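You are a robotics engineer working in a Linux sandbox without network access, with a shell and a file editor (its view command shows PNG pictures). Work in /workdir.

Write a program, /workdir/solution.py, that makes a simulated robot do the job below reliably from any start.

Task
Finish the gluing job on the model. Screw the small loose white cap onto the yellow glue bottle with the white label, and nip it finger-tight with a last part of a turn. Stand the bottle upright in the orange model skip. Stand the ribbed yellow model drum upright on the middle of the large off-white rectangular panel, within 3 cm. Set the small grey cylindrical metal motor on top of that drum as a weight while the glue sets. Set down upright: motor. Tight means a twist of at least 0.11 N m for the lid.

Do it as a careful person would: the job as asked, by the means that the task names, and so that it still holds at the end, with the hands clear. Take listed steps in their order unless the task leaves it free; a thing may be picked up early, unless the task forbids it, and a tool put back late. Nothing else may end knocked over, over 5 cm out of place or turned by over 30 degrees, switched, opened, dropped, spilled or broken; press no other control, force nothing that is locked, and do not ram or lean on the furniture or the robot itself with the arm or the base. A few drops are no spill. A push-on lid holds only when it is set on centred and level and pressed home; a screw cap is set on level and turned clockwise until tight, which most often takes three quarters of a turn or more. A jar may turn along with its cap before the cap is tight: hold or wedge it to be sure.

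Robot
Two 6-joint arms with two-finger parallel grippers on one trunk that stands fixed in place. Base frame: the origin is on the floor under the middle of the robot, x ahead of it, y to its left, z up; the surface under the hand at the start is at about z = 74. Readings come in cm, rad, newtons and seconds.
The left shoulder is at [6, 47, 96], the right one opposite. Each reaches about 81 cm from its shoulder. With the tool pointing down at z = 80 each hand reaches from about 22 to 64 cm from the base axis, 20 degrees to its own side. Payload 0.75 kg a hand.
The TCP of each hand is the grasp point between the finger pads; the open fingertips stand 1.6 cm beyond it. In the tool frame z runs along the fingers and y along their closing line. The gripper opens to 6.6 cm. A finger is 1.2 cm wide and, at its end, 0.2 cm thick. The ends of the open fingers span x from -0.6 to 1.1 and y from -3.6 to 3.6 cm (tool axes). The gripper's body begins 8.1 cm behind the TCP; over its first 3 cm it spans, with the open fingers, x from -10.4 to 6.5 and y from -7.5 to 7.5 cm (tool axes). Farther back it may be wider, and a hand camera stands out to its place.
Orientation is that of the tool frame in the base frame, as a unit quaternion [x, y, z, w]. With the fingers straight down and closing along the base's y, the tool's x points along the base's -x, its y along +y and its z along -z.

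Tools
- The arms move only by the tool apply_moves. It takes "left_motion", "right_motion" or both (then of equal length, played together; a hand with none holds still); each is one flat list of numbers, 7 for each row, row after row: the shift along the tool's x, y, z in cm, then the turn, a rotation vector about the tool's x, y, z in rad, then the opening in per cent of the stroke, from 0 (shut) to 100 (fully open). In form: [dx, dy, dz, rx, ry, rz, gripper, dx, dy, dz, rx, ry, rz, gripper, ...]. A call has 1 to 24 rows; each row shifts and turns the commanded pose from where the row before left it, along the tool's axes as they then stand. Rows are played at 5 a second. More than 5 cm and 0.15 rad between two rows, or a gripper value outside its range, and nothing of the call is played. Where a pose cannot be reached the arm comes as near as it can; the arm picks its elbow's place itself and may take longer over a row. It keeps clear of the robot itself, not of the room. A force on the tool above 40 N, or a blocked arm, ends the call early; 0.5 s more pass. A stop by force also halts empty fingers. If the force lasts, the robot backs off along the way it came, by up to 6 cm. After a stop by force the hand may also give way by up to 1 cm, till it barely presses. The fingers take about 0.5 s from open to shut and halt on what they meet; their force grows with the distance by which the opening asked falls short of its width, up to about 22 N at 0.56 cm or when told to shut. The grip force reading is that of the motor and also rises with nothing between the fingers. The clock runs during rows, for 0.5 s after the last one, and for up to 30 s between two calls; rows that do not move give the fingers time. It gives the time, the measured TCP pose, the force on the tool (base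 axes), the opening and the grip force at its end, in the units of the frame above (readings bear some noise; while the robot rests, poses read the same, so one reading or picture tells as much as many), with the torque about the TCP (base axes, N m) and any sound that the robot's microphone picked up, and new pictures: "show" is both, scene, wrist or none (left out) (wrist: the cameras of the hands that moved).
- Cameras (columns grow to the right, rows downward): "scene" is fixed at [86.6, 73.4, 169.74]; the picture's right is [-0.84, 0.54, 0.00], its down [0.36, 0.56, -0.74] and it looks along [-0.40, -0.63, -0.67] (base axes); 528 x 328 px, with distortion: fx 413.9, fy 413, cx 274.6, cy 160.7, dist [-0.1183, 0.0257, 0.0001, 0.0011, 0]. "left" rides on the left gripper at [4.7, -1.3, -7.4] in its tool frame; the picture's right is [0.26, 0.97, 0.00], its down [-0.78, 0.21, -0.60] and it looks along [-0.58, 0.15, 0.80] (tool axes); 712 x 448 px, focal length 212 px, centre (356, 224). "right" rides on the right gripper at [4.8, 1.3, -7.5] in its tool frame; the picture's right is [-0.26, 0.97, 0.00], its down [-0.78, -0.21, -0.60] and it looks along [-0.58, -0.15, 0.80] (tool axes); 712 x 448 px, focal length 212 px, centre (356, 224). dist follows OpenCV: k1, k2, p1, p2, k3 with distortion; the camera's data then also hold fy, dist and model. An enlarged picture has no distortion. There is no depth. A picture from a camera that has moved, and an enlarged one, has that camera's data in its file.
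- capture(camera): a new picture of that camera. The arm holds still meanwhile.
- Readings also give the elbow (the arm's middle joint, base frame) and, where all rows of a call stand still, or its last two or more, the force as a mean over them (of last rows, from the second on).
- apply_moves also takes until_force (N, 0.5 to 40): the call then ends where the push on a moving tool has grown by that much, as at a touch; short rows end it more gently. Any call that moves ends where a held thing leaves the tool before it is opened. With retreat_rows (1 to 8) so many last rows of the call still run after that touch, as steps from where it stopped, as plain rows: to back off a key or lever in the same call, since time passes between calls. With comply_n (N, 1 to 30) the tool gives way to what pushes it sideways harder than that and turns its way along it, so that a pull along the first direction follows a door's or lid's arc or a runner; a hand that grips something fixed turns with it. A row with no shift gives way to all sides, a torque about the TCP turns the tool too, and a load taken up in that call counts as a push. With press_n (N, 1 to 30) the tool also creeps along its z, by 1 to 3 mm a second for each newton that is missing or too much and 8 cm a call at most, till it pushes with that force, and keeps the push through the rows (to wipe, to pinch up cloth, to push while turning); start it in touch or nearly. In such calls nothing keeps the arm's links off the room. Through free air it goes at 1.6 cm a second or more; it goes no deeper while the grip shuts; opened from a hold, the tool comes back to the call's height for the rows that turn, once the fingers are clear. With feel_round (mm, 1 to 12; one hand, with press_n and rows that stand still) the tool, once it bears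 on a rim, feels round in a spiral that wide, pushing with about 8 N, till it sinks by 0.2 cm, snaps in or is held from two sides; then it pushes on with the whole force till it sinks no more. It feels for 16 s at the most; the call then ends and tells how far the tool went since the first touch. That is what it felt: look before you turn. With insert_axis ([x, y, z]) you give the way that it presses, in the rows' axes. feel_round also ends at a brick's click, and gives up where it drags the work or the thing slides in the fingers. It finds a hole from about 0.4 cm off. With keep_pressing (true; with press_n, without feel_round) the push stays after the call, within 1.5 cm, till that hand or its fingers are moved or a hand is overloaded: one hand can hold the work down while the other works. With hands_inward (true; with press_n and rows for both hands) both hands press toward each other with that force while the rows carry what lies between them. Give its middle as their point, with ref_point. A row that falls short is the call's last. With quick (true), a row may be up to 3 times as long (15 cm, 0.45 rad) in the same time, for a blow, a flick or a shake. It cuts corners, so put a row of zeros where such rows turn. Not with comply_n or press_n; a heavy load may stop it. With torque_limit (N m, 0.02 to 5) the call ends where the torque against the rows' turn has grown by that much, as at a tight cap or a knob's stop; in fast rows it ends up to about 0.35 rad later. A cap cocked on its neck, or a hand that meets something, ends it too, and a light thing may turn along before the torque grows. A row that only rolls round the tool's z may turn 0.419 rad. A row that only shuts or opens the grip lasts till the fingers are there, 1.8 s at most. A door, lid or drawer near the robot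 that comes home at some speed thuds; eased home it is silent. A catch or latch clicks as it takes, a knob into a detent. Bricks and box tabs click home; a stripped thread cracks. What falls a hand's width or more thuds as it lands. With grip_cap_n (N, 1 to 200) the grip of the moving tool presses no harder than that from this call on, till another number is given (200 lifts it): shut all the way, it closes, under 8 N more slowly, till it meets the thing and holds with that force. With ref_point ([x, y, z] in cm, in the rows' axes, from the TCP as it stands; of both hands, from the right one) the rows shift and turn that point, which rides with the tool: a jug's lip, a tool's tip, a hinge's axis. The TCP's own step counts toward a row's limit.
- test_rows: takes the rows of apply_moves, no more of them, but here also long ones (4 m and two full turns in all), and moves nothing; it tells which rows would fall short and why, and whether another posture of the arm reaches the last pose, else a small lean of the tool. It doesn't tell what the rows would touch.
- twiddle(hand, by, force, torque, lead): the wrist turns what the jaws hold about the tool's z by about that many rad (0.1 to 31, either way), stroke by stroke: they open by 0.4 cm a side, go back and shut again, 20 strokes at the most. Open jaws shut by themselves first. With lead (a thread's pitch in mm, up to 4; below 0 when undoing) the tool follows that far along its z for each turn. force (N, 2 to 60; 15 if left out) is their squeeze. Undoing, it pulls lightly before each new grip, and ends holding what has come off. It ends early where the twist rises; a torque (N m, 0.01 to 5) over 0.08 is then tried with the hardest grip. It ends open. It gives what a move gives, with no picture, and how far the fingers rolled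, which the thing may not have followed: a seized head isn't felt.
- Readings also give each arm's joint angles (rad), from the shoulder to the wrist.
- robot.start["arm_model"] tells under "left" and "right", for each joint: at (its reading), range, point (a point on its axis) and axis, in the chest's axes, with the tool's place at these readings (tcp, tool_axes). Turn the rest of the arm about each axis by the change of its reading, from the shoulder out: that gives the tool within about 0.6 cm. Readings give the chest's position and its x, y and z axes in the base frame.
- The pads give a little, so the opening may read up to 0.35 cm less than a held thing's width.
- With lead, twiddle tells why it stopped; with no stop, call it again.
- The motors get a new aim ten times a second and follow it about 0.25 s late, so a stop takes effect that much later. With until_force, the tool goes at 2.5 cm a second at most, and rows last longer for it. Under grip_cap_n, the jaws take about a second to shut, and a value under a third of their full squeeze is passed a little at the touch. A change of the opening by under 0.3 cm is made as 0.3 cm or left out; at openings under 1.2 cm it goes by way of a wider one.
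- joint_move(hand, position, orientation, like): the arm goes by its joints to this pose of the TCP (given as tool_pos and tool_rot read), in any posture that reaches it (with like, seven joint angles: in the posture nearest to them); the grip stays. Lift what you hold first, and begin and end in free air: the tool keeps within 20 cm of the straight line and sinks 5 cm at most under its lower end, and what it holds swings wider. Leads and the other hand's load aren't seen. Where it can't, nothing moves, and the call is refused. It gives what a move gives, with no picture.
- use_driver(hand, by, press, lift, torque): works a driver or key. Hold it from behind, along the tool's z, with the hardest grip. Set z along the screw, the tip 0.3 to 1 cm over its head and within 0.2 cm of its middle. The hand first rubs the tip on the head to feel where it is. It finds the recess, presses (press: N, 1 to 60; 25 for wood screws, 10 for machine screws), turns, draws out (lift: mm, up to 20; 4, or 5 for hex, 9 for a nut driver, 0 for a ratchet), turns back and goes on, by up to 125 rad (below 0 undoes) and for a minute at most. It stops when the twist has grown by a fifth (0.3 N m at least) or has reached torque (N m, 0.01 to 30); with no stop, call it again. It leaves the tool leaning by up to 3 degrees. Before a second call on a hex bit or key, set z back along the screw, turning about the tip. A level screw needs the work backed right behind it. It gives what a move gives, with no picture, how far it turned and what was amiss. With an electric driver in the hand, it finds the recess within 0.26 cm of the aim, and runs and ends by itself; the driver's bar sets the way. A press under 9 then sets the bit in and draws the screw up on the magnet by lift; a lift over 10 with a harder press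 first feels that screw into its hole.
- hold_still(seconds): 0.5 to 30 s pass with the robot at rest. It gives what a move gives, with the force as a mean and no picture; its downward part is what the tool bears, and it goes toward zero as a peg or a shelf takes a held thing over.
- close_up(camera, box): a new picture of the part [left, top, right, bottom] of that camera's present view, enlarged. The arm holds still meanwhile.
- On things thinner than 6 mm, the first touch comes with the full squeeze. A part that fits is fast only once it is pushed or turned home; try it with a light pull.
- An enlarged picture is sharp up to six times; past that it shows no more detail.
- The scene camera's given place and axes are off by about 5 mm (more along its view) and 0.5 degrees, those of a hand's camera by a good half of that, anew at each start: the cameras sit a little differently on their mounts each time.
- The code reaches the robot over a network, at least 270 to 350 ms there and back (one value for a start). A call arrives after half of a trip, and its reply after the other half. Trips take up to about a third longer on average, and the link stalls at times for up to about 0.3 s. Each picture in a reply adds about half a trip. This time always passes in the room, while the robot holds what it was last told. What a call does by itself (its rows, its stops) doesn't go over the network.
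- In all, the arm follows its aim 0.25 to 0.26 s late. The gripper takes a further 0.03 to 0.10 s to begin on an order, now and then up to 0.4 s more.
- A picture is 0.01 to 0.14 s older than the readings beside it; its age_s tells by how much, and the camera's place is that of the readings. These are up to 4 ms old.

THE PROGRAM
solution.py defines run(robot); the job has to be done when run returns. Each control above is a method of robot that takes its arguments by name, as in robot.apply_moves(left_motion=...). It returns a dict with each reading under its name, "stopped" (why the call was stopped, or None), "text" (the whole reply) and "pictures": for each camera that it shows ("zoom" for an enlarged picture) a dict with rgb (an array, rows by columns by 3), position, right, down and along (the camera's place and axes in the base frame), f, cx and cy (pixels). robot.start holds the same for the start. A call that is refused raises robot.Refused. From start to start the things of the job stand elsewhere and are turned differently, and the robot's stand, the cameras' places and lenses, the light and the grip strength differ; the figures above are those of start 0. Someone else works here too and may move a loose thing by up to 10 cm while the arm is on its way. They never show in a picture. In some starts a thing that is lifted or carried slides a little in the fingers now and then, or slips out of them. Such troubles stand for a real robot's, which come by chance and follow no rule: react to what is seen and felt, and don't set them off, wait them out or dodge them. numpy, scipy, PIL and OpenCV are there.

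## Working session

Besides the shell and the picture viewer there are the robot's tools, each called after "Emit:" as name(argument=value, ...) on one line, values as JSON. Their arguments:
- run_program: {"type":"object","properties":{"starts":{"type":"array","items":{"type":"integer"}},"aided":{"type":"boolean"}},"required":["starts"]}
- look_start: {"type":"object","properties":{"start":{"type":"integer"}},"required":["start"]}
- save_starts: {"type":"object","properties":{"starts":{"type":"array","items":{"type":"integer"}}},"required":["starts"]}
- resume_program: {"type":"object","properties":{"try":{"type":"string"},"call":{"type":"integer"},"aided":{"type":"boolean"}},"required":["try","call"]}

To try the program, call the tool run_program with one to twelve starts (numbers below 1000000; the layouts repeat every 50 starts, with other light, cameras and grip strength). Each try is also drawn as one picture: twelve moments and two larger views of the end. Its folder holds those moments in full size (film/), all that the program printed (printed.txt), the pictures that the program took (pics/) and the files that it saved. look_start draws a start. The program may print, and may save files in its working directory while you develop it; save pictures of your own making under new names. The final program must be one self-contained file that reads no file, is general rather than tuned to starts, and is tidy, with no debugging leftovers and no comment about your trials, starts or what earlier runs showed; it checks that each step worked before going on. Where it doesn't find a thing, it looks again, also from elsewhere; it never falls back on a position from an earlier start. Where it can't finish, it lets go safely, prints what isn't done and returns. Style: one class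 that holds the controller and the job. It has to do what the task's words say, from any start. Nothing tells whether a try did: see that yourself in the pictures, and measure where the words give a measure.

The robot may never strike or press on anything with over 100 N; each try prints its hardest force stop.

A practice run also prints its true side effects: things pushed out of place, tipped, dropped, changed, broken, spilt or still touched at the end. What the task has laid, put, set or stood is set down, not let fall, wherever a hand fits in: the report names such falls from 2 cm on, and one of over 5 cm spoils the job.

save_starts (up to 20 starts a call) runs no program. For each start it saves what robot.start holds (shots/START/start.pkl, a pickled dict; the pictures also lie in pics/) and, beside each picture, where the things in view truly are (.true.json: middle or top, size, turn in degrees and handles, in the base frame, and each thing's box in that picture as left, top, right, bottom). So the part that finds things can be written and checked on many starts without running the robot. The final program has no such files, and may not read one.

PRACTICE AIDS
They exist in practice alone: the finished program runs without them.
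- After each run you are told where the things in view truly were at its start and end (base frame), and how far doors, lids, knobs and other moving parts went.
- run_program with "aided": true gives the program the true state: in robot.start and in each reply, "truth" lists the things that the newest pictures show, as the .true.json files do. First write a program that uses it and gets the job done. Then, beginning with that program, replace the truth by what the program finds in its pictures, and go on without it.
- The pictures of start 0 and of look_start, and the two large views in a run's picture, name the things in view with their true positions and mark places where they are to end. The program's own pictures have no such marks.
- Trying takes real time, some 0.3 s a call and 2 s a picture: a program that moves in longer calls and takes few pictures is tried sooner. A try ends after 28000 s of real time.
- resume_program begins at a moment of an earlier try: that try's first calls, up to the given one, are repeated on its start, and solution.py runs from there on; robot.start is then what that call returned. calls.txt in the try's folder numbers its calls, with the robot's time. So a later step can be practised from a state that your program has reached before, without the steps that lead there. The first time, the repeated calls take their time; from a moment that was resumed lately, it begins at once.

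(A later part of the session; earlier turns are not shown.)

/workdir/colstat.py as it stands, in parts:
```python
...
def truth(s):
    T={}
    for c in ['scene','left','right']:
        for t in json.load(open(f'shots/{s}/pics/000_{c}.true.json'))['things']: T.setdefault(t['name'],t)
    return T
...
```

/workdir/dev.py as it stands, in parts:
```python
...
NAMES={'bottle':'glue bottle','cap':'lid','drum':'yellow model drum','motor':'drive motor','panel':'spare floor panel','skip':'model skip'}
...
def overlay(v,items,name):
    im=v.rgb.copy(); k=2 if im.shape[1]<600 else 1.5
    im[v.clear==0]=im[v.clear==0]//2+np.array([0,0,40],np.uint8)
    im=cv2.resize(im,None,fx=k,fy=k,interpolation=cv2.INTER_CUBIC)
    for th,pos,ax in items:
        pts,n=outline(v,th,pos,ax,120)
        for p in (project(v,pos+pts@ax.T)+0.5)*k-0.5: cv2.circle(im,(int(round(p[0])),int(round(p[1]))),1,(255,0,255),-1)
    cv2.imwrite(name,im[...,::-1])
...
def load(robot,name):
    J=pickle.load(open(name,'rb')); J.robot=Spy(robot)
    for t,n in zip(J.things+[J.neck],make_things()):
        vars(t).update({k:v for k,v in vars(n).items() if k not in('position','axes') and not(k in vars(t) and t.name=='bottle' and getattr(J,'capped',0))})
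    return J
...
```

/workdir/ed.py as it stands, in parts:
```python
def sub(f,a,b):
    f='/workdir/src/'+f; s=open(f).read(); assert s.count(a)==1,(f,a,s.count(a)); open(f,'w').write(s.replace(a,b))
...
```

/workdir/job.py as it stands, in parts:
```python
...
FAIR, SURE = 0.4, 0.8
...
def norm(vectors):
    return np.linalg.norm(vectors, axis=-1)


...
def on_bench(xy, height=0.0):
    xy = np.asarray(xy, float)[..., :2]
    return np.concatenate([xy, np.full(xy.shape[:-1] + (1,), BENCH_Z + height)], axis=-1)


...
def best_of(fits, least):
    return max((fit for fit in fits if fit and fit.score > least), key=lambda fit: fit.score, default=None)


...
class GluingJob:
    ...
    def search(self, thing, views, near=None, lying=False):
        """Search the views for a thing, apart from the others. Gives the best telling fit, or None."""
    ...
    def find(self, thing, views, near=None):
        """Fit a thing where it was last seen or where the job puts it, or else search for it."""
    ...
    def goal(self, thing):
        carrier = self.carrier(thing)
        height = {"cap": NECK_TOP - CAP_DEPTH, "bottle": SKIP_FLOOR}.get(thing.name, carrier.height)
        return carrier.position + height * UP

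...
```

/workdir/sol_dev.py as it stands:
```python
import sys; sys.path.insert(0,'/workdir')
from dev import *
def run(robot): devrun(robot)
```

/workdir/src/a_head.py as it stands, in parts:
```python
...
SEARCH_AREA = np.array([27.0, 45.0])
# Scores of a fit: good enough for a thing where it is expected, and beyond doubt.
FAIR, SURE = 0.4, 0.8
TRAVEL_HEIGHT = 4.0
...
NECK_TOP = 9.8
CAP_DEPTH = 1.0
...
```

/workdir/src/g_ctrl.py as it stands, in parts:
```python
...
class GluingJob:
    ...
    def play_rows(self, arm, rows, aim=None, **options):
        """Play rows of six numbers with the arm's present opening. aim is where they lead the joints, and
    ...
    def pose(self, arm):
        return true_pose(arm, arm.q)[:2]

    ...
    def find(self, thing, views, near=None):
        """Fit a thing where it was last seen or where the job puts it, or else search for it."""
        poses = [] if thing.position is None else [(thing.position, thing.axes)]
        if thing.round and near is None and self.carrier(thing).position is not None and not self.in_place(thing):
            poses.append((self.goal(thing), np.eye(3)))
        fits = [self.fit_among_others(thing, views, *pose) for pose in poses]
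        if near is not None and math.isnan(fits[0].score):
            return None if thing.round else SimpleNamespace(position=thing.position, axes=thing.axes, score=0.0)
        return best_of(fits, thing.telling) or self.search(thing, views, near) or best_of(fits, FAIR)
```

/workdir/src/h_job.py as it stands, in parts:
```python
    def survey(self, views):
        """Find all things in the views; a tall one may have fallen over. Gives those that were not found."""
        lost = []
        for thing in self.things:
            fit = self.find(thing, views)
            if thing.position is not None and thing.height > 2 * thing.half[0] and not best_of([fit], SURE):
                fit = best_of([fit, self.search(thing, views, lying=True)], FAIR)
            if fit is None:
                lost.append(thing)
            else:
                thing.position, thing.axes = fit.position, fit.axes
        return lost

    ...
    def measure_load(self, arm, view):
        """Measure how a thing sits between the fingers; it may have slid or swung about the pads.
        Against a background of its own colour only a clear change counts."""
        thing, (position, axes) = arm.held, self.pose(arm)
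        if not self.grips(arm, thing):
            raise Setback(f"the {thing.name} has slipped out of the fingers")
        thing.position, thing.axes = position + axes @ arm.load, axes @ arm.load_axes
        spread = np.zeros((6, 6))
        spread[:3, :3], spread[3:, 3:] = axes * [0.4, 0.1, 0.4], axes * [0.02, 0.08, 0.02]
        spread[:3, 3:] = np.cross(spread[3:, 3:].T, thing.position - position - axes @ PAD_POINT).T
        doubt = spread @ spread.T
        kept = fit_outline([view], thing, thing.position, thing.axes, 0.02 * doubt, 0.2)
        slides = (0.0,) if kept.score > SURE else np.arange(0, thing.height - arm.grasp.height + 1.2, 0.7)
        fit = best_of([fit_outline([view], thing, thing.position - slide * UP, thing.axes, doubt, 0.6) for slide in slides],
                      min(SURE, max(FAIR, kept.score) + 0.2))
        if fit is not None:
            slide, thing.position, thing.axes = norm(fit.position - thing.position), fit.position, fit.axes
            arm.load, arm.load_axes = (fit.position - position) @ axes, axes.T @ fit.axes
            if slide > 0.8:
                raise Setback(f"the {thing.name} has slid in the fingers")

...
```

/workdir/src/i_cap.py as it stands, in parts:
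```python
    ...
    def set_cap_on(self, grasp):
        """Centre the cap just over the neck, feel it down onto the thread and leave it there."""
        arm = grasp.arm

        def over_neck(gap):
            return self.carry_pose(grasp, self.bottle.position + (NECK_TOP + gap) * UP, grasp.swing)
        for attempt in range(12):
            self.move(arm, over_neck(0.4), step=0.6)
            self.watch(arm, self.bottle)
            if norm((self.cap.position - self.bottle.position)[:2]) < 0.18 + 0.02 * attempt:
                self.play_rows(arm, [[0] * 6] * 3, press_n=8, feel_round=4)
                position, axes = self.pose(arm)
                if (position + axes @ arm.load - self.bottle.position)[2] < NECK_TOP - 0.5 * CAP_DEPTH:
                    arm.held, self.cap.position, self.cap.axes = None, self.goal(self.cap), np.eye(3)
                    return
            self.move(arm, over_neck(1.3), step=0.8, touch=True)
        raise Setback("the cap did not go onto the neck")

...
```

```bash
cd /workdir && cat > t29.py <<'E'
from dataset import *
for n in (311,333,353):
    J=pickle.load(open('runs/048_start72/J%03d.pkl'%n,'rb')); t=J.bottle
    m=t.position+t.axes@t.middle
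    print(n,m,t.axes[:,2],'nearest spot',norm(J.spots-on_bench(m)).min())
for s,p in ((68,(66,-43)),(69,(66,-39)),(69,(59,-30))):
    J=pickle.load(open('runs/047_start%d/J022.pkl'%s,'rb')); print(s,norm(J.spots-on_bench(p)).min())
L=pickle.load(open('runs/048_start77/last074.pkl','rb'))
for a,f in L: print(a[1].name,a[2],f.position,f.score)
J=pickle.load(open('runs/048_start77/J074.pkl','rb'))
v=L[-1][0][0][0]
overlay(v,[(J.cap,on_bench([43.9,23.9]),np.eye(3)),(J.cap,J.cap.position,np.eye(3))],'v/x.png')
E
python3 t29.py
```

```text
311 [ 58.39 -19.09  78.38] [0. 0. 1.] nearest spot 6.457540466608072
333 [ 66.25 -44.83  76.02] [-0.2  -0.98 -0.  ] nearest spot 19.527756066603935
353 [ 66.3  -44.86  76.02] [-0.19 -0.98 -0.  ] nearest spot 19.58696022936101
68 19.313207915827967
69 17.46424919657298
69 9.0
motor [ 42.72 -10.62  74.  ] [ 42.75 -10.61  74.  ] nan
cap [44.1 24.  74. ] [44.15 23.98 74.  ] 0.6943975647030011
cap [44.5 23.5 74. ] [44.15 23.98 74.  ] 0.6948340603188033
cap [39.25 17.75 74.8 ] [39.6  18.11 74.8 ] 0.7839238263268005
cap [51.75 14.25 74.8 ] [50.8  14.67 74.8 ] 0.06186956680398491
cap [51.   15.25 74.8 ] [50.77 15.1  74.8 ] 0.08200078119945713
```

View /workdir/v/x.png

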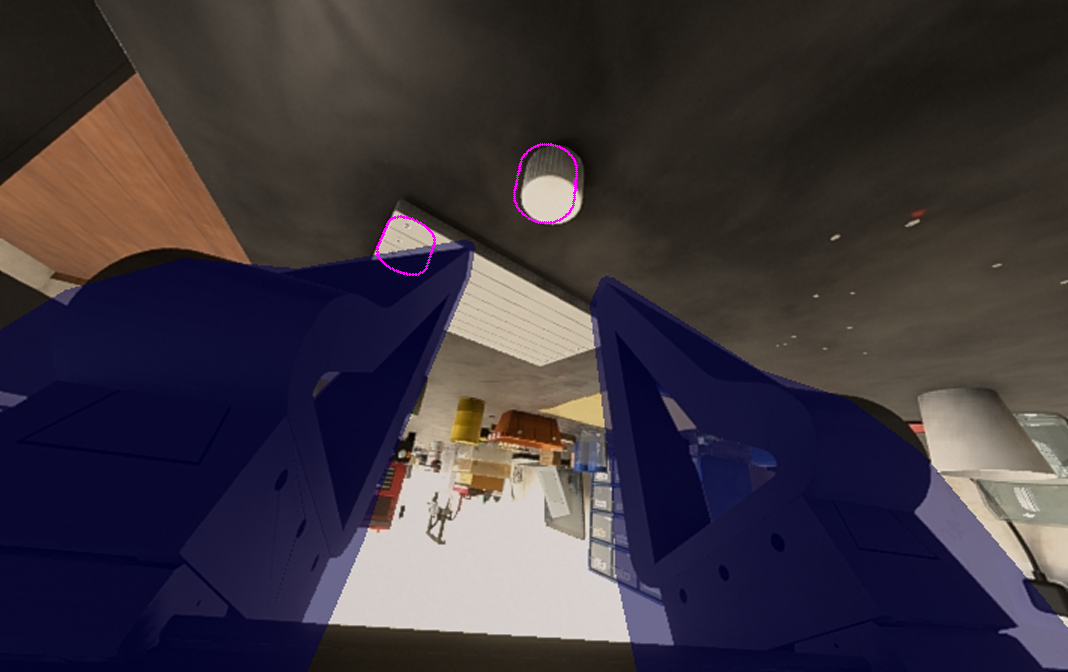

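```bash
cd /workdir && cat t25.py t26.py; ls data | tr '\n' ' '
```

```text
from dev import *
import glob
def sign(v,drum,fit):
    ring=fit.position + lathe(*((drum.height, radius) for radius in (1.1, 1.3, 1.5))) @ fit.axes.T
    sight, pixels = v.position - ring.mean(0), project(v, ring); res=v.f * (sight @ fit.axes[:, 2]) / (sight @ sight)
    if res>1.5 and sample(v.clear, pixels).all():
        red, _, blue = sample(v.rgb, pixels).T; g= blue / (red + 10.0); return 'res%.1f cos%.2f %.2f'%(res,sight@fit.axes[:,2]/norm(sight),g.max()-np.median(g))
for f in sorted(glob.glob(sys.argv[1]+'/lying.pkl')):
    J,views,T,yaws=pickle.load(open(f,'rb')); print(f,'lost',[t.name for t in J.survey(views)]); d=J.drum
    for t in (J.drum,J.motor,J.bottle):
        if yaws.get(t.name): print('  ',t.name,'err %.1f'%norm((t.position+t.axes[:,2]*t.height/2-T[NAMES[t.name]]['centre'])),'dir %.2f'%(t.axes[:2,2]@[np.cos(yaws[t.name]),np.sin(yaws[t.name])]))
    if not yaws.get('drum'): continue
    o=SimpleNamespace(position=d.position+d.axes[:,2]*d.height,axes=d.axes*[1,-1,-1])
    for n,x in zip(('top','bottom'),(d,o)[::1 if d.axes[:2,2]@[np.cos(yaws['drum']),np.sin(yaws['drum'])]>0 else -1]): print('    ',n,[s for s in (sign(v,d,x) for v in views) if s])
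from dev import *
J,views,T,yaws=pickle.load(open(sys.argv[1]+'/lying.pkl','rb')); th=getattr(J,sys.argv[2]); print(T[NAMES[th.name]])
f0=job.fit_outline; fs=[]
def f(*a):
    r=f0(*a); 
    if a[1] is th: print(a[2],a[3][:,2],'>',r.position,r.axes[:,2],'%.2f'%r.score); fs.append(r)
    return r
job.fit_outline=f
print([t.name for t in J.survey(views)])
c=np.array(T[NAMES[th.name]]['centre']); b=min(fs,key=lambda r:norm(r.position+r.axes@th.middle-c)); ims=[]
for v in views:
    p=project(v,c)
    if (p>0).all() and (p<v.size).all():
        overlay(v,[(th,b.position,b.axes)],'v/o.png'); im=cv2.imread('v/o.png'); k=im.shape[1]/v.size[0]; r=6*v.f/norm(v.position-c)*k
        ims.append(cv2.resize(cv2.getRectSubPix(im,(int(2*r),)*2,tuple(map(float,p*k))),(250,250)))
ims+=[ims[0]*0]*(-len(ims)%4); cv2.imwrite('v/o.png',np.vstack([np.hstack(ims[i:i+4]) for i in range(0,len(ims),4)]))
0.pkl 1.pkl 10.pkl 11.pkl 12.pkl 13.pkl 14.pkl 15.pkl 16.pkl 17.pkl 18.pkl 19.pkl 2.pkl 20.pkl 21.pkl 22.pkl 23.pkl 24.pkl 25.pkl 3.pkl 4.pkl 5.pkl 6.pkl 7.pkl 8.pkl 9.pkl 
```

```bash
cd /workdir && cat > t30.py <<'E'
from dev import *
import glob
for f in sorted(glob.glob('runs/*/lying.pkl')):
    J,views,T,yaws=pickle.load(open(f,'rb')); out=[]
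    for t in J.things:
        u=J.find(t,views)
        if t.height>2*t.half[0]:
            l=J.search(t,views,lying=True); c=np.array(T[NAMES[t.name]]['centre'])
            out.append('%s%s up %s lying %s spot %.1f'%(t.name,'*'*bool(yaws.get(t.name)),'%.2f e%.0f'%(u.score,norm((u.position-c)[:2])) if u else '-','%.2f e%.0f'%(l.score,norm((l.position+l.axes@t.middle-c)[:2])) if l else '-',norm(J.spots-on_bench(c)).min()))
            u=best_of([u,l],FAIR)
        if u: t.position,t.axes=u.position,u.axes
    print(f[5:17],' | '.join(out),flush=True)
E
python3 t30.py
```

```text
041_start1/l drum* up 0.99 e1 lying - spot 0.9 | bottle up 0.99 e1 lying - spot 0.8 | motor* up 0.94 e1 lying - spot 2.5
041_start2/l drum* up 0.99 e0 lying - spot 2.8 | bottle up 0.98 e0 lying - spot 0.8 | motor* up 0.86 e0 lying - spot 6.5
041_start3/l drum* up 1.00 e1 lying - spot 3.5 | bottle up 0.97 e1 lying - spot 1.8 | motor up 0.87 e0 lying - spot 0.4
041_start5/l drum* up 0.99 e0 lying - spot 3.4 | bottle* up 0.97 e0 lying - spot 0.2 | motor* up 0.86 e0 lying - spot 2.5
041_start6/l drum* up 1.00 e0 lying - spot 3.1 | bottle* up 0.99 e0 lying - spot 1.3 | motor* up 0.78 e0 lying - spot 3.6
041_start8/l drum* up 0.94 e0 lying - spot 2.5 | bottle up 0.89 e0 lying - spot 2.1 | motor* up 0.86 e0 lying - spot 3.7
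042_start1/l drum* up - lying 1.00 e1 spot 0.9 | bottle up 0.99 e1 lying - spot 0.8 | motor up 0.90 e1 lying - spot 5.9
042_start3/l drum* up - lying 1.00 e1 spot 0.2 | bottle up 0.97 e1 lying - spot 1.8 | motor up 0.92 e0 lying - spot 0.4
042_start5/l drum* up - lying 1.00 e0 spot 1.4 | bottle up 0.97 e0 lying - spot 1.9 | motor up 0.89 e0 lying - spot 0.8
042_start8/l drum up 0.97 e0 lying - spot 6.6 | bottle up 0.93 e0 lying - spot 2.1 | motor up 0.87 e0 lying - spot 0.9
043_start1/l drum* up - lying 0.98 e1 spot 0.7 | bottle up 0.99 e1 lying - spot 1.3 | motor up 0.90 e1 lying - spot 7.1
043_start8/l drum* up - lying 0.95 e0 spot 0.7 | bottle* up - lying - spot 37.4 | motor* up - lying 0.87 e0 spot 0.7
046_start10/ drum* up - lying 1.00 e0 spot 1.0 | bottle* up - lying 0.98 e1 spot 0.8 | motor up 0.91 e0 lying - spot 2.2
046_start12/ drum up 1.00 e1 lying - spot 6.4 | bottle up 0.98 e1 lying - spot 1.7 | motor up 0.71 e1 lying - spot 1.4
046_start3/l drum up 1.00 e0 lying - spot 7.5 | bottle* up - lying 0.95 e1 spot 0.3 | motor* up - lying 0.95 e0 spot 0.8
046_start5/l drum* up - lying 1.00 e0 spot 0.5 | bottle up 0.97 e0 lying - spot 1.9 | motor* up - lying 0.93 e0 spot 0.3
046_start8/l drum up 0.97 e0 lying - spot 6.6 | bottle* up - lying 0.91 e1 spot 4.3 | motor* up - lying 0.90 e0 spot 0.9
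```

```bash
cd /workdir && python3 - <<'E' && sh build.sh && python3 -c "import job"
from ed import *
sub('h_job.py','''                fit = best_of([fit, self.search(thing, views, lying=True)], FAIR)''','''                fit = best_of([self.search(thing, views, lying=True)], SURE) or fit''')
sub('g_ctrl.py','''        return best_of(fits, thing.telling) or self.search(thing, views, near) or best_of(fits, FAIR)''','''        known = best_of(fits, FAIR)
        to_beat = known.score + CLEARLY if known else FAIR
        return best_of(fits, thing.telling) or best_of([self.search(thing, views, near)], to_beat) or known''')
sub('a_head.py','''# Scores of a fit: good enough for a thing where it is expected, and beyond doubt.
FAIR, SURE = 0.4, 0.8''','''# Scores of a fit: good enough for a thing where it is expected, beyond doubt, and the lead of a clearly better one.
FAIR, SURE, CLEARLY = 0.4, 0.8, 0.2''')
sub('h_job.py','''min(SURE, max(FAIR, kept.score) + 0.2))''','''min(SURE, max(FAIR, kept.score) + CLEARLY))''')
sub('i_cap.py','''                self.play_rows(arm, [[0] * 6] * 3, press_n=8, feel_round=4)
                position, axes = self.pose(arm)
                if (position + axes @ arm.load - self.bottle.position)[2] < NECK_TOP - 0.5 * CAP_DEPTH:
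                    arm.held, self.cap.position, self.cap.axes = None, self.goal(self.cap), np.eye(3)
                    return
''','''                for seeking in ({}, {"feel_round": 4}):
                    self.play_rows(arm, [[0] * 6] * 3, press_n=8, **seeking)
                    position, axes = self.pose(arm)
                    if (position + axes @ arm.load - self.bottle.position)[2] < NECK_TOP - 0.5 * CAP_DEPTH:
                        arm.held, self.cap.position, self.cap.axes = None, self.goal(self.cap), np.eye(3)
                        return
''')
sub('i_cap.py','''"""Centre the cap just over the neck, feel it down onto the thread and leave it there."""''','''"""Centre the cap just over the neck and press it down onto the thread; if it stays on the rim, feel round."""''')
s=open('dev.py').read()
s=s.replace("""            return r
        return g
def overlay""","""            if 'press_n' in k: print('      call',s.n,'PRESS',k.get('feel_round'),'t',r['time_s'],[r[a+'_contact_force'] for a in('left','right')],{x:s.truth.get('lid',{}).get(x) for x in('foot_top_z','tilt')},' | '.join(l for l in r['text'].split('\\n') if not l.startswith(('left_','right_','chest','time_s','truth')) and 'joints allow' not in l)[:300])
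            return r
        return g
def overlay""")
open('dev.py','w').write(s)
E
diff solution.py sol_dev.py && echo same
```

```text
same
```

Emit:
run_program(starts=[80,81,82,83,84,85,86,87,88,89], aided=true)

```text
start 80: the program ran to its end; ended at 581 s after 334 calls; force stops 0; side effects: none; picture: runs/049_start80/film.png
truly, at the start (base frame, cm): glue bottle middle [51.0, -10.4, 78.9], turned -16.0 degrees; model skip middle [63.0, -19.5, 76.3], turned 0.0 degrees; yellow model drum middle [42.7, -10.0, 77.1], turned -168.0 degrees; spare floor panel middle [49.3, 15.8, 74.4], turned 77.0 degrees; drive motor middle [33.7, 7.2, 76.8], turned 178.0 degrees; lid middle [54.0, 2.0, 74.8], turned -90.0 degrees
truly, at the end (base frame, cm): glue bottle middle [62.9, -19.7, 79.3], turned -17.0 degrees; model skip middle [63.0, -19.5, 76.3], turned 0.0 degrees; yellow model drum middle [49.5, 15.9, 77.9], turned -147.0 degrees; spare floor panel middle [49.3, 15.8, 74.4], turned 77.0 degrees; drive motor middle [49.6, 15.9, 83.9], turned -164.0 degrees; near cab door middle [32.5, -74.5, 89.9], turned to 0.0 degrees (shut 0.0, open 80.0); stray screw middle [56.4, 34.3, 74.2], turned -111.0 degrees; far cab door middle [49.9, -74.5, 89.9], turned to 0.0 degrees (shut 0.0, open 80.0); stray screw middle [59.1, -38.1, 74.2], turned 20.0 degrees
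truly, parts that move: near cab door turns from 0 (shut) to 80 (open) degrees: 0 at the start, 0 to 0 on the way, 0 at the end; far cab door turns from 0 (shut) to 80 (open) degrees: 0 at the start, 0 to 0 on the way, 0 at the end; truck front wheels turns from 0 (shut) to 360 (open) degrees: -0 at the start, -0 to -0 on the way, -0 at the end; drill switch turns from 0 (shut) to 24 (open) degrees: -0 at the start, -0 to -0 on the way, -0 at the end
bottle r l10 c0.7 [ 51. -10.]>[36.  2.] | !! carry @33: the bottle has slid in the fingers | take_stock@65 | bottle r l10 c0.7 [45. -2.]>[36.  2.] | cap l l28 c2.3 [54.  3.]>[40. 18.] | set_cap_on@144 | tighten@178 cap-271 bottle0 T0.39 | bottle r l20 c1.3 [36.  2.]>[ 63. -19.] | !! carry @202: the bottle has slid in the fingers | take_stock@235 | bottle r l20 c1.1 [46. -2.]>[ 63. -19.] | drum l l28 c2.4 [42. -9.]>[49. 17.] | motor l l0 c0.0 [34.  8.]>[49. 16.] | take_stock@334
open: []

start 81: the program ran to its end; ended at 430 s after 242 calls; force stops 0; side effects: none; picture: runs/049_start81/film.png
truly, at the start (base frame, cm): glue bottle middle [35.8, 4.0, 78.9], turned -101.0 degrees; model skip middle [53.0, -14.5, 76.3], turned 0.0 degrees; yellow model drum middle [45.3, -4.3, 77.1], turned 157.0 degrees; spare floor panel middle [35.6, 26.1, 74.4], turned -48.0 degrees; drive motor middle [34.8, -2.0, 76.8], turned 96.0 degrees; lid middle [44.0, 7.0, 74.8], turned -90.0 degrees; stray screw middle [48.2, -20.7, 74.2], turned -106.0 degrees; paint brush middle [61.4, 14.1, 74.5], turned 5.0 degrees; stray screw middle [49.1, -33.1, 74.2], turned 20.0 degrees; yellow duster middle [62.3, 0.6, 74.0], its own corners [[52.3, 11.0, 74.1], [51.7, -8.8, 74.1], [71.6, -9.4, 74.2], [72.2, 10.3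, 74.1]], 100% lying open; paint stirrer middle [64.1, 18.4, 74.4], turned -10.0 degrees; model timber middle [58.5, -28.8, 74.7], turned -85.0 degrees; model timber middle [61.0, -22.5, 74.7], turned -104.0 degrees; spare wheel middle [52.0, -39.5, 75.1], turned -90.0 degrees; cup of nuts middle [65.5, -13.5, 77.0], turned -90.0 degrees; model timber middle [60.0, -31.0, 74.7], turned -86.0 degrees
truly, at the end (base frame, cm): glue bottle middle [53.0, -14.1, 79.3], turned -98.0 degrees; model skip middle [53.0, -14.5, 76.3], turned 0.0 degrees; yellow model drum middle [35.9, 25.9, 77.9], turned 174.0 degrees; spare floor panel middle [35.6, 26.1, 74.4], turned -48.0 degrees; drive motor middle [36.1, 25.7, 83.9], turned 120.0 degrees; near cab door middle [22.5, -69.5, 89.9], turned to 0.0 degrees (shut 0.0, open 80.0); far cab door middle [39.9, -69.5, 89.9], turned to 0.0 degrees (shut 0.0, open 80.0); spare wheel middle [52.0, -39.5, 75.1], turned -90.0 degrees; truck front wheels middle [31.2, -71.5, 78.3], turned to -0.0 degrees (shut 0.0, open 360.0); loading ramp middle [52.0, 52.7, 74.6], turned -90.0 degrees; model truck middle [31.2, -90.7, 88.5], turned -90.0 degrees; stray screw middle [48.0, 20.5, 74.2], turned -35.0 degrees; green battery middle [53.0, -50.0, 75.0], turned -86.0 degrees; stray screw middle [48.2, -20.7, 74.2], turned -106.0 degrees; lid middle [53.0, -14.1, 83.7], turned 114.0 degrees; model timber middle [58.5, -28.8, 74.7], turned -85.0 degrees
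truly, parts that move: near cab door turns from 0 (shut) to 80 (open) degrees: 0 at the start, 0 to 0 on the way, 0 at the end; far cab door turns from 0 (shut) to 80 (open) degrees: 0 at the start, 0 to 0 on the way, 0 at the end; truck front wheels turns from 0 (shut) to 360 (open) degrees: -0 at the start, -0 to -0 on the way, -0 at the end
bottle l l0 c0.2 [36.  4.]>[28. -2.] | set_cap_on@83 | tighten@124 cap-286 bottle0 T0.34 | bottle r l0 c0.5 [28. -2.]>[ 53. -15.] | drum l l20 c1.8 [45. -4.]>[35. 26.] | motor l l0 c0.4 [35. -2.]>[36. 26.] | take_stock@242
open: []

start 82: the program ran to its end; ended at 610 s after 355 calls; force stops 0; side effects: none; picture: runs/049_start82/film.png
truly, at the start (base frame, cm): glue bottle middle [44.2, -7.8, 78.9], turned -9.0 degrees; model skip middle [58.0, -19.5, 76.3], turned 0.0 degrees; yellow model drum middle [27.6, -13.1, 77.1], turned 118.0 degrees; spare floor panel middle [33.3, 16.1, 74.4], turned -147.0 degrees; drive motor middle [33.0, 2.2, 76.8], turned 111.0 degrees; lid middle [49.0, 2.0, 74.8], turned -90.0 degrees; model timber middle [63.5, -33.8, 74.7], turned -85.0 degrees; model timber middle [66.0, -27.5, 74.7], turned -104.0 degrees; spare wheel middle [57.0, -44.5, 75.1], turned -90.0 degrees; model timber middle [65.0, -36.0, 74.7], turned -86.0 degrees; cup of nuts middle [70.5, -18.5, 77.0], turned -90.0 degrees; yellow duster middle [67.3, -4.4, 74.0], its own corners [[57.3, 6.0, 74.1], [56.7, -13.8, 74.1], [76.6, -14.4, 74.2], [77.2, 5.3, 74.1]], 100% lying open
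truly, at the end (base frame, cm): glue bottle middle [57.8, -19.4, 79.3], turned -25.0 degrees; model skip middle [58.0, -19.5, 76.3], turned 0.0 degrees; yellow model drum middle [33.4, 16.0, 77.9], turned 155.0 degrees; spare floor panel middle [33.3, 16.1, 74.4], turned -147.0 degrees; drive motor middle [33.4, 16.0, 83.9], turned 121.0 degrees; near cab door middle [27.5, -74.5, 89.9], turned to 0.0 degrees (shut 0.0, open 80.0); stray screw middle [51.4, 34.3, 74.2], turned -111.0 degrees; far cab door middle [44.9, -74.5, 89.9], turned to 0.0 degrees (shut 0.0, open 80.0); spare wheel middle [57.0, -44.5, 75.1], turned -90.0 degrees; stray screw middle [53.2, -25.7, 74.2], turned -106.0 degrees; loading ramp middle [57.0, 47.7, 74.6], turned -90.0 degrees; lid middle [57.8, -19.4, 83.7], turned -84.0 degrees; truck front wheels middle [36.2, -76.5, 78.3], turned to -0.0 degrees (shut 0.0, open 360.0); model truck middle [36.2, -95.7, 88.5], turned -90.0 degrees; green battery middle [58.0, -55.0, 75.0], turned -86.0 degrees
truly, parts that move: far cab door turns from 0 (shut) to 80 (open) degrees: 0 at the start, 0 to 0 on the way, 0 at the end; near cab door turns from 0 (shut) to 80 (open) degrees: 0 at the start, 0 to 0 on the way, 0 at the end; truck front wheels turns from 0 (shut) to 360 (open) degrees: -0 at the start, -0 to -0 on the way, -0 at the end
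bottle r l0 c0.0 [44. -7.]>[ 44. -14.] | cap r l20 c1.8 [49.  2.]>[ 44. -26.] | set_cap_on@110 | tighten@139 cap-270 bottle0 T0.47 | bottle r l10 c0.5 [ 44. -14.]>[ 57. -19.] | drum l l20 c2.0 [ 27. -13.]>[33. 17.] | motor l l0 c0.0 [33.  3.]>[33. 17.] | take_stock@252 | !! make_room @252: there is no room to move the bottle | take_stock@272 | !! pick_up @275: the bottle is not where it was | take_stock@297 | !! pick_up @300: the bottle is not where it was | take_stock@323 | !! pick_up @326: the bottle is not where it was | take_stock@348 | !! pick_up @352: the bottle is not where it was
open: ['stand the bottle up again', 'stand the bottle on the skip']

start 83: the program ran to its end; ended at 485 s after 284 calls; force stops 0; side effects: none; picture: runs/049_start83/film.png
truly, at the start (base frame, cm): glue bottle middle [47.6, -3.0, 78.9], turned 3.0 degrees; model skip middle [58.0, -14.5, 76.3], turned 0.0 degrees; yellow model drum middle [40.5, -14.5, 77.1], turned 112.0 degrees; spare floor panel middle [45.0, 22.3, 74.4], turned -92.0 degrees; drive motor middle [34.7, 13.8, 76.8], turned -103.0 degrees; lid middle [49.0, 7.0, 74.8], turned -90.0 degrees
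truly, at the end (base frame, cm): glue bottle middle [57.7, -14.3, 79.3], turned -12.0 degrees; model skip middle [58.0, -14.5, 76.3], turned 0.0 degrees; yellow model drum middle [45.4, 22.2, 77.9], turned 154.0 degrees; spare floor panel middle [45.0, 22.3, 74.4], turned -92.0 degrees; drive motor middle [45.4, 22.1, 83.9], turned -85.0 degrees; near cab door middle [27.5, -69.5, 89.9], turned to 0.0 degrees (shut 0.0, open 80.0); far cab door middle [44.9, -69.5, 89.9], turned to 0.0 degrees (shut 0.0, open 80.0); stray screw middle [51.4, 39.3, 74.2], turned -111.0 degrees; truck front wheels middle [36.2, -71.5, 78.3], turned to -0.0 degrees (shut 0.0, open 360.0); stray screw middle [54.1, -33.1, 74.2], turned 20.0 degrees; model truck middle [36.2, -90.7, 88.5], turned -90.0 degrees; spare wheel middle [57.0, -39.5, 75.1], turned -90.0 degrees; stray screw middle [53.0, 20.5, 74.2], turned -35.0 degrees; loading ramp middle [57.0, 52.7, 74.6], turned -90.0 degrees; green battery middle [58.0, -50.0, 75.0], turned -86.0 degrees; stray screw middle [53.2, -20.7, 74.2], turned -106.0 degrees
truly, parts that move: near cab door turns from 0 (shut) to 80 (open) degrees: 0 at the start, 0 to 0 on the way, 0 at the end; truck front wheels turns from 0 (shut) to 360 (open) degrees: -0 at the start, -0 to -0 on the way, -0 at the end; far cab door turns from 0 (shut) to 80 (open) degrees: 0 at the start, 0 to 0 on the way, 0 at the end
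bottle r l10 c0.7 [47. -3.]>[36.  4.] | cap l l10 c0.5 [49.  7.]>[30. 18.] | set_cap_on@109 | tighten@148 cap-284 bottle-2 T0.40 | bottle r l10 c1.0 [36.  4.]>[ 58. -14.] | drum r l0 c0.0 [ 40. -14.]>[34.  0.] | drum l l0 c0.0 [34.  0.]>[45. 23.] | motor l l0 c0.0 [34. 14.]>[45. 23.] | take_stock@284
open: []

start 84: the program ran to its end; ended at 588 s after 345 calls; force stops 0; side effects: none; picture: runs/049_start84/film.png
truly, at the start (base frame, cm): glue bottle middle [51.7, -5.1, 78.9], turned -166.0 degrees; model skip middle [63.0, -14.5, 76.3], turned 0.0 degrees; yellow model drum middle [37.1, -20.7, 77.1], turned -166.0 degrees; spare floor panel middle [41.8, 20.1, 74.4], turned 79.0 degrees; drive motor middle [41.2, 1.7, 76.8], turned -23.0 degrees; lid middle [54.0, 7.0, 74.8], turned -90.0 degrees
truly, at the end (base frame, cm): glue bottle middle [63.2, -14.4, 79.3], turned -168.0 degrees; model skip middle [63.0, -14.5, 76.3], turned 0.0 degrees; yellow model drum middle [42.0, 19.9, 77.9], turned -95.0 degrees; spare floor panel middle [41.8, 20.1, 74.4], turned 79.0 degrees; drive motor middle [42.0, 19.8, 83.9], turned -12.0 degrees; near cab door middle [32.5, -69.5, 89.9], turned to 0.0 degrees (shut 0.0, open 80.0); far cab door middle [49.9, -69.5, 89.9], turned to 0.0 degrees (shut 0.0, open 80.0); truck front wheels middle [41.2, -71.5, 78.3], turned to -0.0 degrees (shut 0.0, open 360.0); stray screw middle [56.4, 39.3, 74.2], turned -111.0 degrees; model truck middle [41.2, -90.7, 88.5], turned -90.0 degrees; stray screw middle [59.1, -33.1, 74.2], turned 20.0 degrees
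truly, parts that move: near cab door turns from 0 (shut) to 80 (open) degrees: 0 at the start, 0 to 0 on the way, 0 at the end; far cab door turns from 0 (shut) to 80 (open) degrees: 0 at the start, 0 to 0 on the way, 0 at the end; truck front wheels turns from 0 (shut) to 360 (open) degrees: -0 at the start, -0 to -0 on the way, -0 at the end
bottle r l20 c1.1 [52. -5.]>[36. -2.] | !! pick_up @32: the bottle has slid in the fingers | !! carry @34: the right arm stopped: stopped in row 4 (right hand): the held thing left the tool; the commanded pose is now the measured one | take_stock@59 | bottle r l20 c1.1 [52. -5.]>[36. -2.] | cap l l20 c1.1 [54.  7.]>[36.  8.] | set_cap_on@141 | tighten@173 cap-272 bottle1 T0.35 | bottle r l28 c1.5 [36. -2.]>[ 63. -14.] | !! pick_up @195: the bottle has slid in the fingers | take_stock@226 | bottle r l28 c1.5 [36. -2.]>[ 63. -14.] | drum r l0 c0.0 [ 37. -21.]>[36. -4.] | drum l l10 c0.8 [36. -4.]>[42. 20.] | motor l l0 c0.3 [41.  2.]>[42. 20.] | take_stock@345
open: []

start 85: the program ran to its end; ended at 416 s after 241 calls; force stops 0; side effects: none; picture: runs/049_start85/film.png
truly, at the start (base frame, cm): glue bottle middle [40.6, -7.8, 78.9], turned -14.0 degrees; model skip middle [63.0, -19.5, 76.3], turned 0.0 degrees; yellow model drum middle [52.1, -14.1, 77.1], turned -33.0 degrees; spare floor panel middle [37.3, 13.3, 74.4], turned -169.0 degrees; drive motor middle [34.5, -4.3, 76.8], turned -10.0 degrees; lid middle [54.0, 2.0, 74.8], turned -90.0 degrees; spare wheel middle [62.0, -44.5, 75.1], turned -90.0 degrees; model timber middle [68.5, -33.8, 74.7], turned -85.0 degrees; model timber middle [71.0, -27.5, 74.7], turned -104.0 degrees; model timber middle [70.0, -36.0, 74.7],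 turned -86.0 degrees
truly, at the end (base frame, cm): glue bottle middle [62.8, -19.4, 79.3], turned -9.0 degrees; model skip middle [63.0, -19.5, 76.3], turned 0.0 degrees; yellow model drum middle [37.3, 13.3, 77.9], turned -7.0 degrees; spare floor panel middle [37.3, 13.3, 74.4], turned -169.0 degrees; drive motor middle [37.3, 13.4, 83.9], turned 3.0 degrees; near cab door middle [32.5, -74.5, 89.9], turned to 0.0 degrees (shut 0.0, open 80.0); stray screw middle [56.4, 34.3, 74.2], turned -111.0 degrees; stray screw middle [59.1, -38.1, 74.2], turned 20.0 degrees; far cab door middle [49.9, -74.5, 89.9], turned to 0.0 degrees (shut 0.0, open 80.0)
truly, parts that move: near cab door turns from 0 (shut) to 80 (open) degrees: 0 at the start, 0 to 0 on the way, 0 at the end; far cab door turns from 0 (shut) to 80 (open) degrees: 0 at the start, 0 to 0 on the way, 0 at the end
bottle r l0 c0.6 [40. -8.]>[38.  0.] | cap r l35 c3.1 [54.  2.]>[ 36. -14.] | set_cap_on@99 | tighten@132 cap-270 bottle-1 T0.54 | bottle r l20 c1.1 [38.  0.]>[ 63. -20.] | drum r l35 c2.0 [ 52. -15.]>[37. 13.] | motor l l10 c0.5 [34. -5.]>[37. 13.] | take_stock@241
open: []

start 86: the program ran to its end; ended at 536 s after 294 calls; force stops 0; side effects: none; picture: runs/049_start86/film.png
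truly, at the start (base frame, cm): glue bottle middle [43.0, -11.4, 78.9], turned 48.0 degrees; model skip middle [53.0, -19.5, 76.3], turned 0.0 degrees; yellow model drum middle [27.3, -2.6, 77.1], turned 173.0 degrees; spare floor panel middle [33.9, 15.4, 74.4], turned 111.0 degrees; drive motor middle [23.8, -9.8, 76.8], turned -145.0 degrees; lid middle [44.0, 2.0, 74.8], turned -90.0 degrees; stray screw middle [48.0, 15.5, 74.2], turned -35.0 degrees; stray screw middle [48.2, -25.7, 74.2], turned -106.0 degrees; model timber middle [61.0, -27.5, 74.7], turned -104.0 degrees; model timber middle [58.5, -33.8, 74.7], turned -85.0 degrees; paint brush middle [61.4, 9.1, 74.5], turned 5.0 degrees; cup of nuts middle [65.5, -18.5, 77.0], turned -90.0 degrees; model timber middle [60.0, -36.0, 74.7], turned -86.0 degrees; spare wheel middle [52.0, -44.5, 75.1], turned -90.0 degrees; paint stirrer middle [64.1, 13.4, 74.4], turned -10.0 degrees; yellow duster middle [62.3, -4.4, 74.0], its own corners [[52.3, 6.0, 74.1], [51.7, -13.8, 74.1], [71.6, -14.4, 74.2], [72.2, 5.3, 74.1]], 100% lying open
truly, at the end (base frame, cm): glue bottle middle [52.9, -19.4, 79.3], turned 37.0 degrees; model skip middle [53.0, -19.5, 76.3], turned 0.0 degrees; yellow model drum middle [33.9, 15.1, 77.9], turned -106.0 degrees; spare floor panel middle [33.9, 15.4, 74.4], turned 111.0 degrees; drive motor middle [33.6, 14.9, 83.9], turned -63.0 degrees; near cab door middle [22.5, -74.5, 89.9], turned to 0.0 degrees (shut 0.0, open 80.0); spare wheel middle [52.0, -44.5, 75.1], turned -90.0 degrees; stray screw middle [48.2, -25.7, 74.2], turned -106.0 degrees; loading ramp middle [52.0, 47.7, 74.6], turned -90.0 degrees; lid middle [52.9, -19.4, 83.7], turned 179.0 degrees; far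 cab door middle [39.9, -74.5, 89.9], turned to 0.0 degrees (shut 0.0, open 80.0); green battery middle [53.0, -55.0, 75.0], turned -86.0 degrees; stray screw middle [48.0, 15.5, 74.2], turned -35.0 degrees; model timber middle [58.5, -33.8, 74.7], turned -85.0 degrees; truck front wheels middle [31.2, -76.5, 78.3], turned to -0.0 degrees (shut 0.0, open 360.0); model timber middle [60.0, -36.0, 74.7], turned -86.0 degrees
truly, parts that move: near cab door turns from 0 (shut) to 80 (open) degrees: 0 at the start, 0 to 0 on the way, 0 at the end; far cab door turns from 0 (shut) to 80 (open) degrees: 0 at the start, 0 to 0 on the way, 0 at the end; truck front wheels turns from 0 (shut) to 360 (open) degrees: -0 at the start, -0 to -0 on the way, -0 at the end
cap r l20 c1.1 [43.  2.]>[ 34. -18.] | set_cap_on@82 | tighten@122 cap-340 bottle0 T0.35 | bottle r l0 c0.0 [ 42. -12.]>[ 52. -20.] | !! pick_up @146: the bottle has slid in the fingers | take_stock@177 | bottle r l0 c0.0 [44. -8.]>[ 52. -20.] | drum l l0 c0.0 [26. -3.]>[33. 15.] | !! pick_up @205: the drum has been moved | take_stock@226 | drum l l10 c1.6 [28. -8.]>[33. 15.] | motor l l28 c2.6 [ 23. -10.]>[33. 15.] | take_stock@294
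open: []

start 87: the program ran to its end; ended at 447 s after 250 calls; force stops 0; side effects: none; picture: runs/049_start87/film.png
truly, at the start (base frame, cm): glue bottle middle [36.5, -3.3, 78.9], turned 101.0 degrees; model skip middle [53.0, -14.5, 76.3], turned 0.0 degrees; yellow model drum middle [34.3, -22.1, 77.1], turned -85.0 degrees; spare floor panel middle [29.9, 17.9, 74.4], turned 64.0 degrees; drive motor middle [42.6, 11.9, 76.8], turned -43.0 degrees; lid middle [44.0, 7.0, 74.8], turned -90.0 degrees
truly, at the end (base frame, cm): glue bottle middle [52.9, -14.3, 79.3], turned 83.0 degrees; model skip middle [53.0, -14.5, 76.3], turned 0.0 degrees; yellow model drum middle [30.0, 17.7, 77.9], turned -54.0 degrees; spare floor panel middle [29.9, 17.9, 74.4], turned 64.0 degrees; drive motor middle [30.1, 17.6, 83.9], turned -49.0 degrees; near cab door middle [22.5, -69.5, 89.9], turned to 0.0 degrees (shut 0.0, open 80.0); far cab door middle [39.9, -69.5, 89.9], turned to 0.0 degrees (shut 0.0, open 80.0); spare wheel middle [52.0, -39.5, 75.1], turned -90.0 degrees; truck front wheels middle [31.2, -71.5, 78.3], turned to -0.0 degrees (shut 0.0, open 360.0); loading ramp middle [52.0, 52.7, 74.6], turned -90.0 degrees; model truck middle [31.2, -90.7, 88.5], turned -90.0 degrees; green battery middle [53.0, -50.0, 75.0], turned -86.0 degrees; stray screw middle [48.0, 20.5, 74.2], turned -35.0 degrees; stray screw middle [48.2, -20.7, 74.2], turned -106.0 degrees; lid middle [52.9, -14.3, 83.7], turned 36.0 degrees; model timber middle [58.5, -28.8, 74.7], turned -85.0 degrees
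truly, parts that move: near cab door turns from 0 (shut) to 80 (open) degrees: 0 at the start, 0 to 0 on the way, 0 at the end; far cab door turns from 0 (shut) to 80 (open) degrees: 0 at the start, 0 to 0 on the way, 0 at the end; truck front wheels turns from 0 (shut) to 360 (open) degrees: -0 at the start, -0 to -0 on the way, -0 at the end
bottle l l10 c0.5 [36. -4.]>[38.  2.] | set_cap_on@84 | tighten@124 cap-408 bottle0 T0.38 | bottle r l10 c0.5 [38.  1.]>[ 53. -15.] | drum r l0 c0.0 [ 34. -23.]>[32.  0.] | drum l l0 c0.0 [32.  0.]>[30. 18.] | motor l l0 c0.0 [43. 12.]>[30. 18.] | take_stock@250
open: []

start 88: the program ran to its end; ended at 476 s after 281 calls; force stops 0; side effects: none; picture: runs/049_start88/film.png
truly, at the start (base frame, cm): glue bottle middle [47.9, -9.3, 78.9], turned -125.0 degrees; model skip middle [58.0, -19.5, 76.3], turned 0.0 degrees; yellow model drum middle [36.1, -3.1, 77.1], turned 0.0 degrees; spare floor panel middle [32.9, 20.6, 74.4], turned -163.0 degrees; drive motor middle [32.6, -11.1, 76.8], turned -34.0 degrees; lid middle [49.0, 2.0, 74.8], turned -90.0 degrees; spare wheel middle [57.0, -44.5, 75.1], turned -90.0 degrees; model timber middle [63.5, -33.8, 74.7], turned -85.0 degrees
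truly, at the end (base frame, cm): glue bottle middle [57.7, -19.3, 79.3], turned -153.0 degrees; model skip middle [58.0, -19.5, 76.3], turned 0.0 degrees; yellow model drum middle [33.1, 20.5, 77.9], turned 14.0 degrees; spare floor panel middle [32.9, 20.6, 74.4], turned -163.0 degrees; drive motor middle [33.0, 20.5, 83.9], turned -1.0 degrees; near cab door middle [27.5, -74.5, 89.9], turned to 0.0 degrees (shut 0.0, open 80.0); far cab door middle [44.9, -74.5, 89.9], turned to 0.0 degrees (shut 0.0, open 80.0); spare wheel middle [57.0, -44.5, 75.1], turned -90.0 degrees; stray screw middle [53.2, -25.7, 74.2], turned -106.0 degrees; loading ramp middle [57.0, 47.7, 74.6], turned -90.0 degrees; lid middle [57.7, -19.3, 83.7], turned -163.0 degrees; truck front wheels middle [36.2, -76.5, 78.3], turned to -0.0 degrees (shut 0.0, open 360.0); green battery middle [58.0, -55.0, 75.0], turned -86.0 degrees
truly, parts that move: near cab door turns from 0 (shut) to 80 (open) degrees: 0 at the start, 0 to 0 on the way, 0 at the end; far cab door turns from 0 (shut) to 80 (open) degrees: 0 at the start, 0 to 0 on the way, 0 at the end; truck front wheels turns from 0 (shut) to 360 (open) degrees: -0 at the start, -0 to -0 on the way, -0 at the end
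bottle r l0 c0.4 [47. -9.]>[30.  2.] | cap r l20 c1.9 [49.  2.]>[ 42. -14.] | set_cap_on@110 | tighten@136 cap-271 bottle0 T0.37 | bottle r l10 c0.9 [30.  2.]>[ 57. -19.] | drum l l10 c0.5 [36. -3.]>[33. 20.] | motor l l20 c1.3 [ 32. -11.]>[33. 20.] | !! pick_up @206: the motor has been moved | take_stock@228 | motor l l28 c1.8 [ 29. -16.]>[33. 20.] | take_stock@281
open: []

start 89: the program ran to its end; ended at 576 s after 318 calls; force stops 0; side effects: none; picture: runs/049_start89/film.png
truly, at the start (base frame, cm): glue bottle middle [41.5, -6.7, 78.9], turned -96.0 degrees; model skip middle [58.0, -19.5, 76.3], turned 0.0 degrees; yellow model drum middle [44.3, -25.3, 77.1], turned 36.0 degrees; spare floor panel middle [39.7, 16.5, 74.4], turned -45.0 degrees; drive motor middle [27.7, -10.4, 76.8], turned 167.0 degrees; lid middle [49.0, 2.0, 74.8], turned -90.0 degrees; model timber middle [63.5, -33.8, 74.7], turned -85.0 degrees; spare wheel middle [57.0, -44.5, 75.1], turned -90.0 degrees; model timber middle [66.0, -27.5, 74.7], turned -104.0 degrees; model timber middle [65.0, -36.0, 74.7], turned -86.0 degrees; cup of nuts middle [70.5, -18.5, 77.0], turned -90.0 degrees; paint brush middle [66.4, 9.1, 74.5], turned 5.0 degrees
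truly, at the end (base frame, cm): glue bottle middle [58.0, -19.3, 79.3], turned -120.0 degrees; model skip middle [58.0, -19.5, 76.3], turned 0.0 degrees; yellow model drum middle [39.7, 16.4, 77.9], turned 82.0 degrees; spare floor panel middle [39.7, 16.5, 74.4], turned -45.0 degrees; drive motor middle [39.7, 16.5, 83.9], turned -170.0 degrees; near cab door middle [27.5, -74.5, 89.9], turned to 0.0 degrees (shut 0.0, open 80.0); far cab door middle [44.9, -74.5, 89.9], turned to 0.0 degrees (shut 0.0, open 80.0); spare wheel middle [57.0, -44.5, 75.1], turned -90.0 degrees; stray screw middle [53.2, -25.7, 74.2], turned -106.0 degrees; loading ramp middle [57.0, 47.7, 74.6], turned -90.0 degrees; lid middle [58.0, -19.3, 83.7], turned -62.0 degrees; truck front wheels middle [36.2, -76.5, 78.3], turned to -0.0 degrees (shut 0.0, open 360.0)
truly, parts that move: near cab door turns from 0 (shut) to 80 (open) degrees: 0 at the start, 0 to 0 on the way, 0 at the end; far cab door turns from 0 (shut) to 80 (open) degrees: 0 at the start, 0 to 0 on the way, 0 at the end; truck front wheels turns from 0 (shut) to 360 (open) degrees: -0 at the start, -0 to -0 on the way, -0 at the end
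cap r l28 c4.9 [49.  2.]>[ 34. -18.] | set_cap_on@80 | tighten@111 cap-276 bottle-1 T0.48 | bottle r l10 c0.5 [41. -6.]>[ 58. -19.] | drum r l0 c0.0 [ 44. -25.]>[34.  0.] | drum l l0 c0.0 [34.  0.]>[40. 17.] | motor l l10 c1.2 [ 28. -10.]>[39. 17.] | !! carry @213: the left arm stopped: stopped in row 6 (left hand): the held thing left the tool; the commanded pose is now the measured one | take_stock@238 | motor l l0 c0.0 [35.  5.]>[40. 17.] | !! carry @248: the left arm stopped: stopped in row 6 (left hand): the held thing left the tool; the commanded pose is now the measured one | take_stock@273 | motor l l0 c0.0 [34.  8.]>[40. 17.] | take_stock@318
open: []
```

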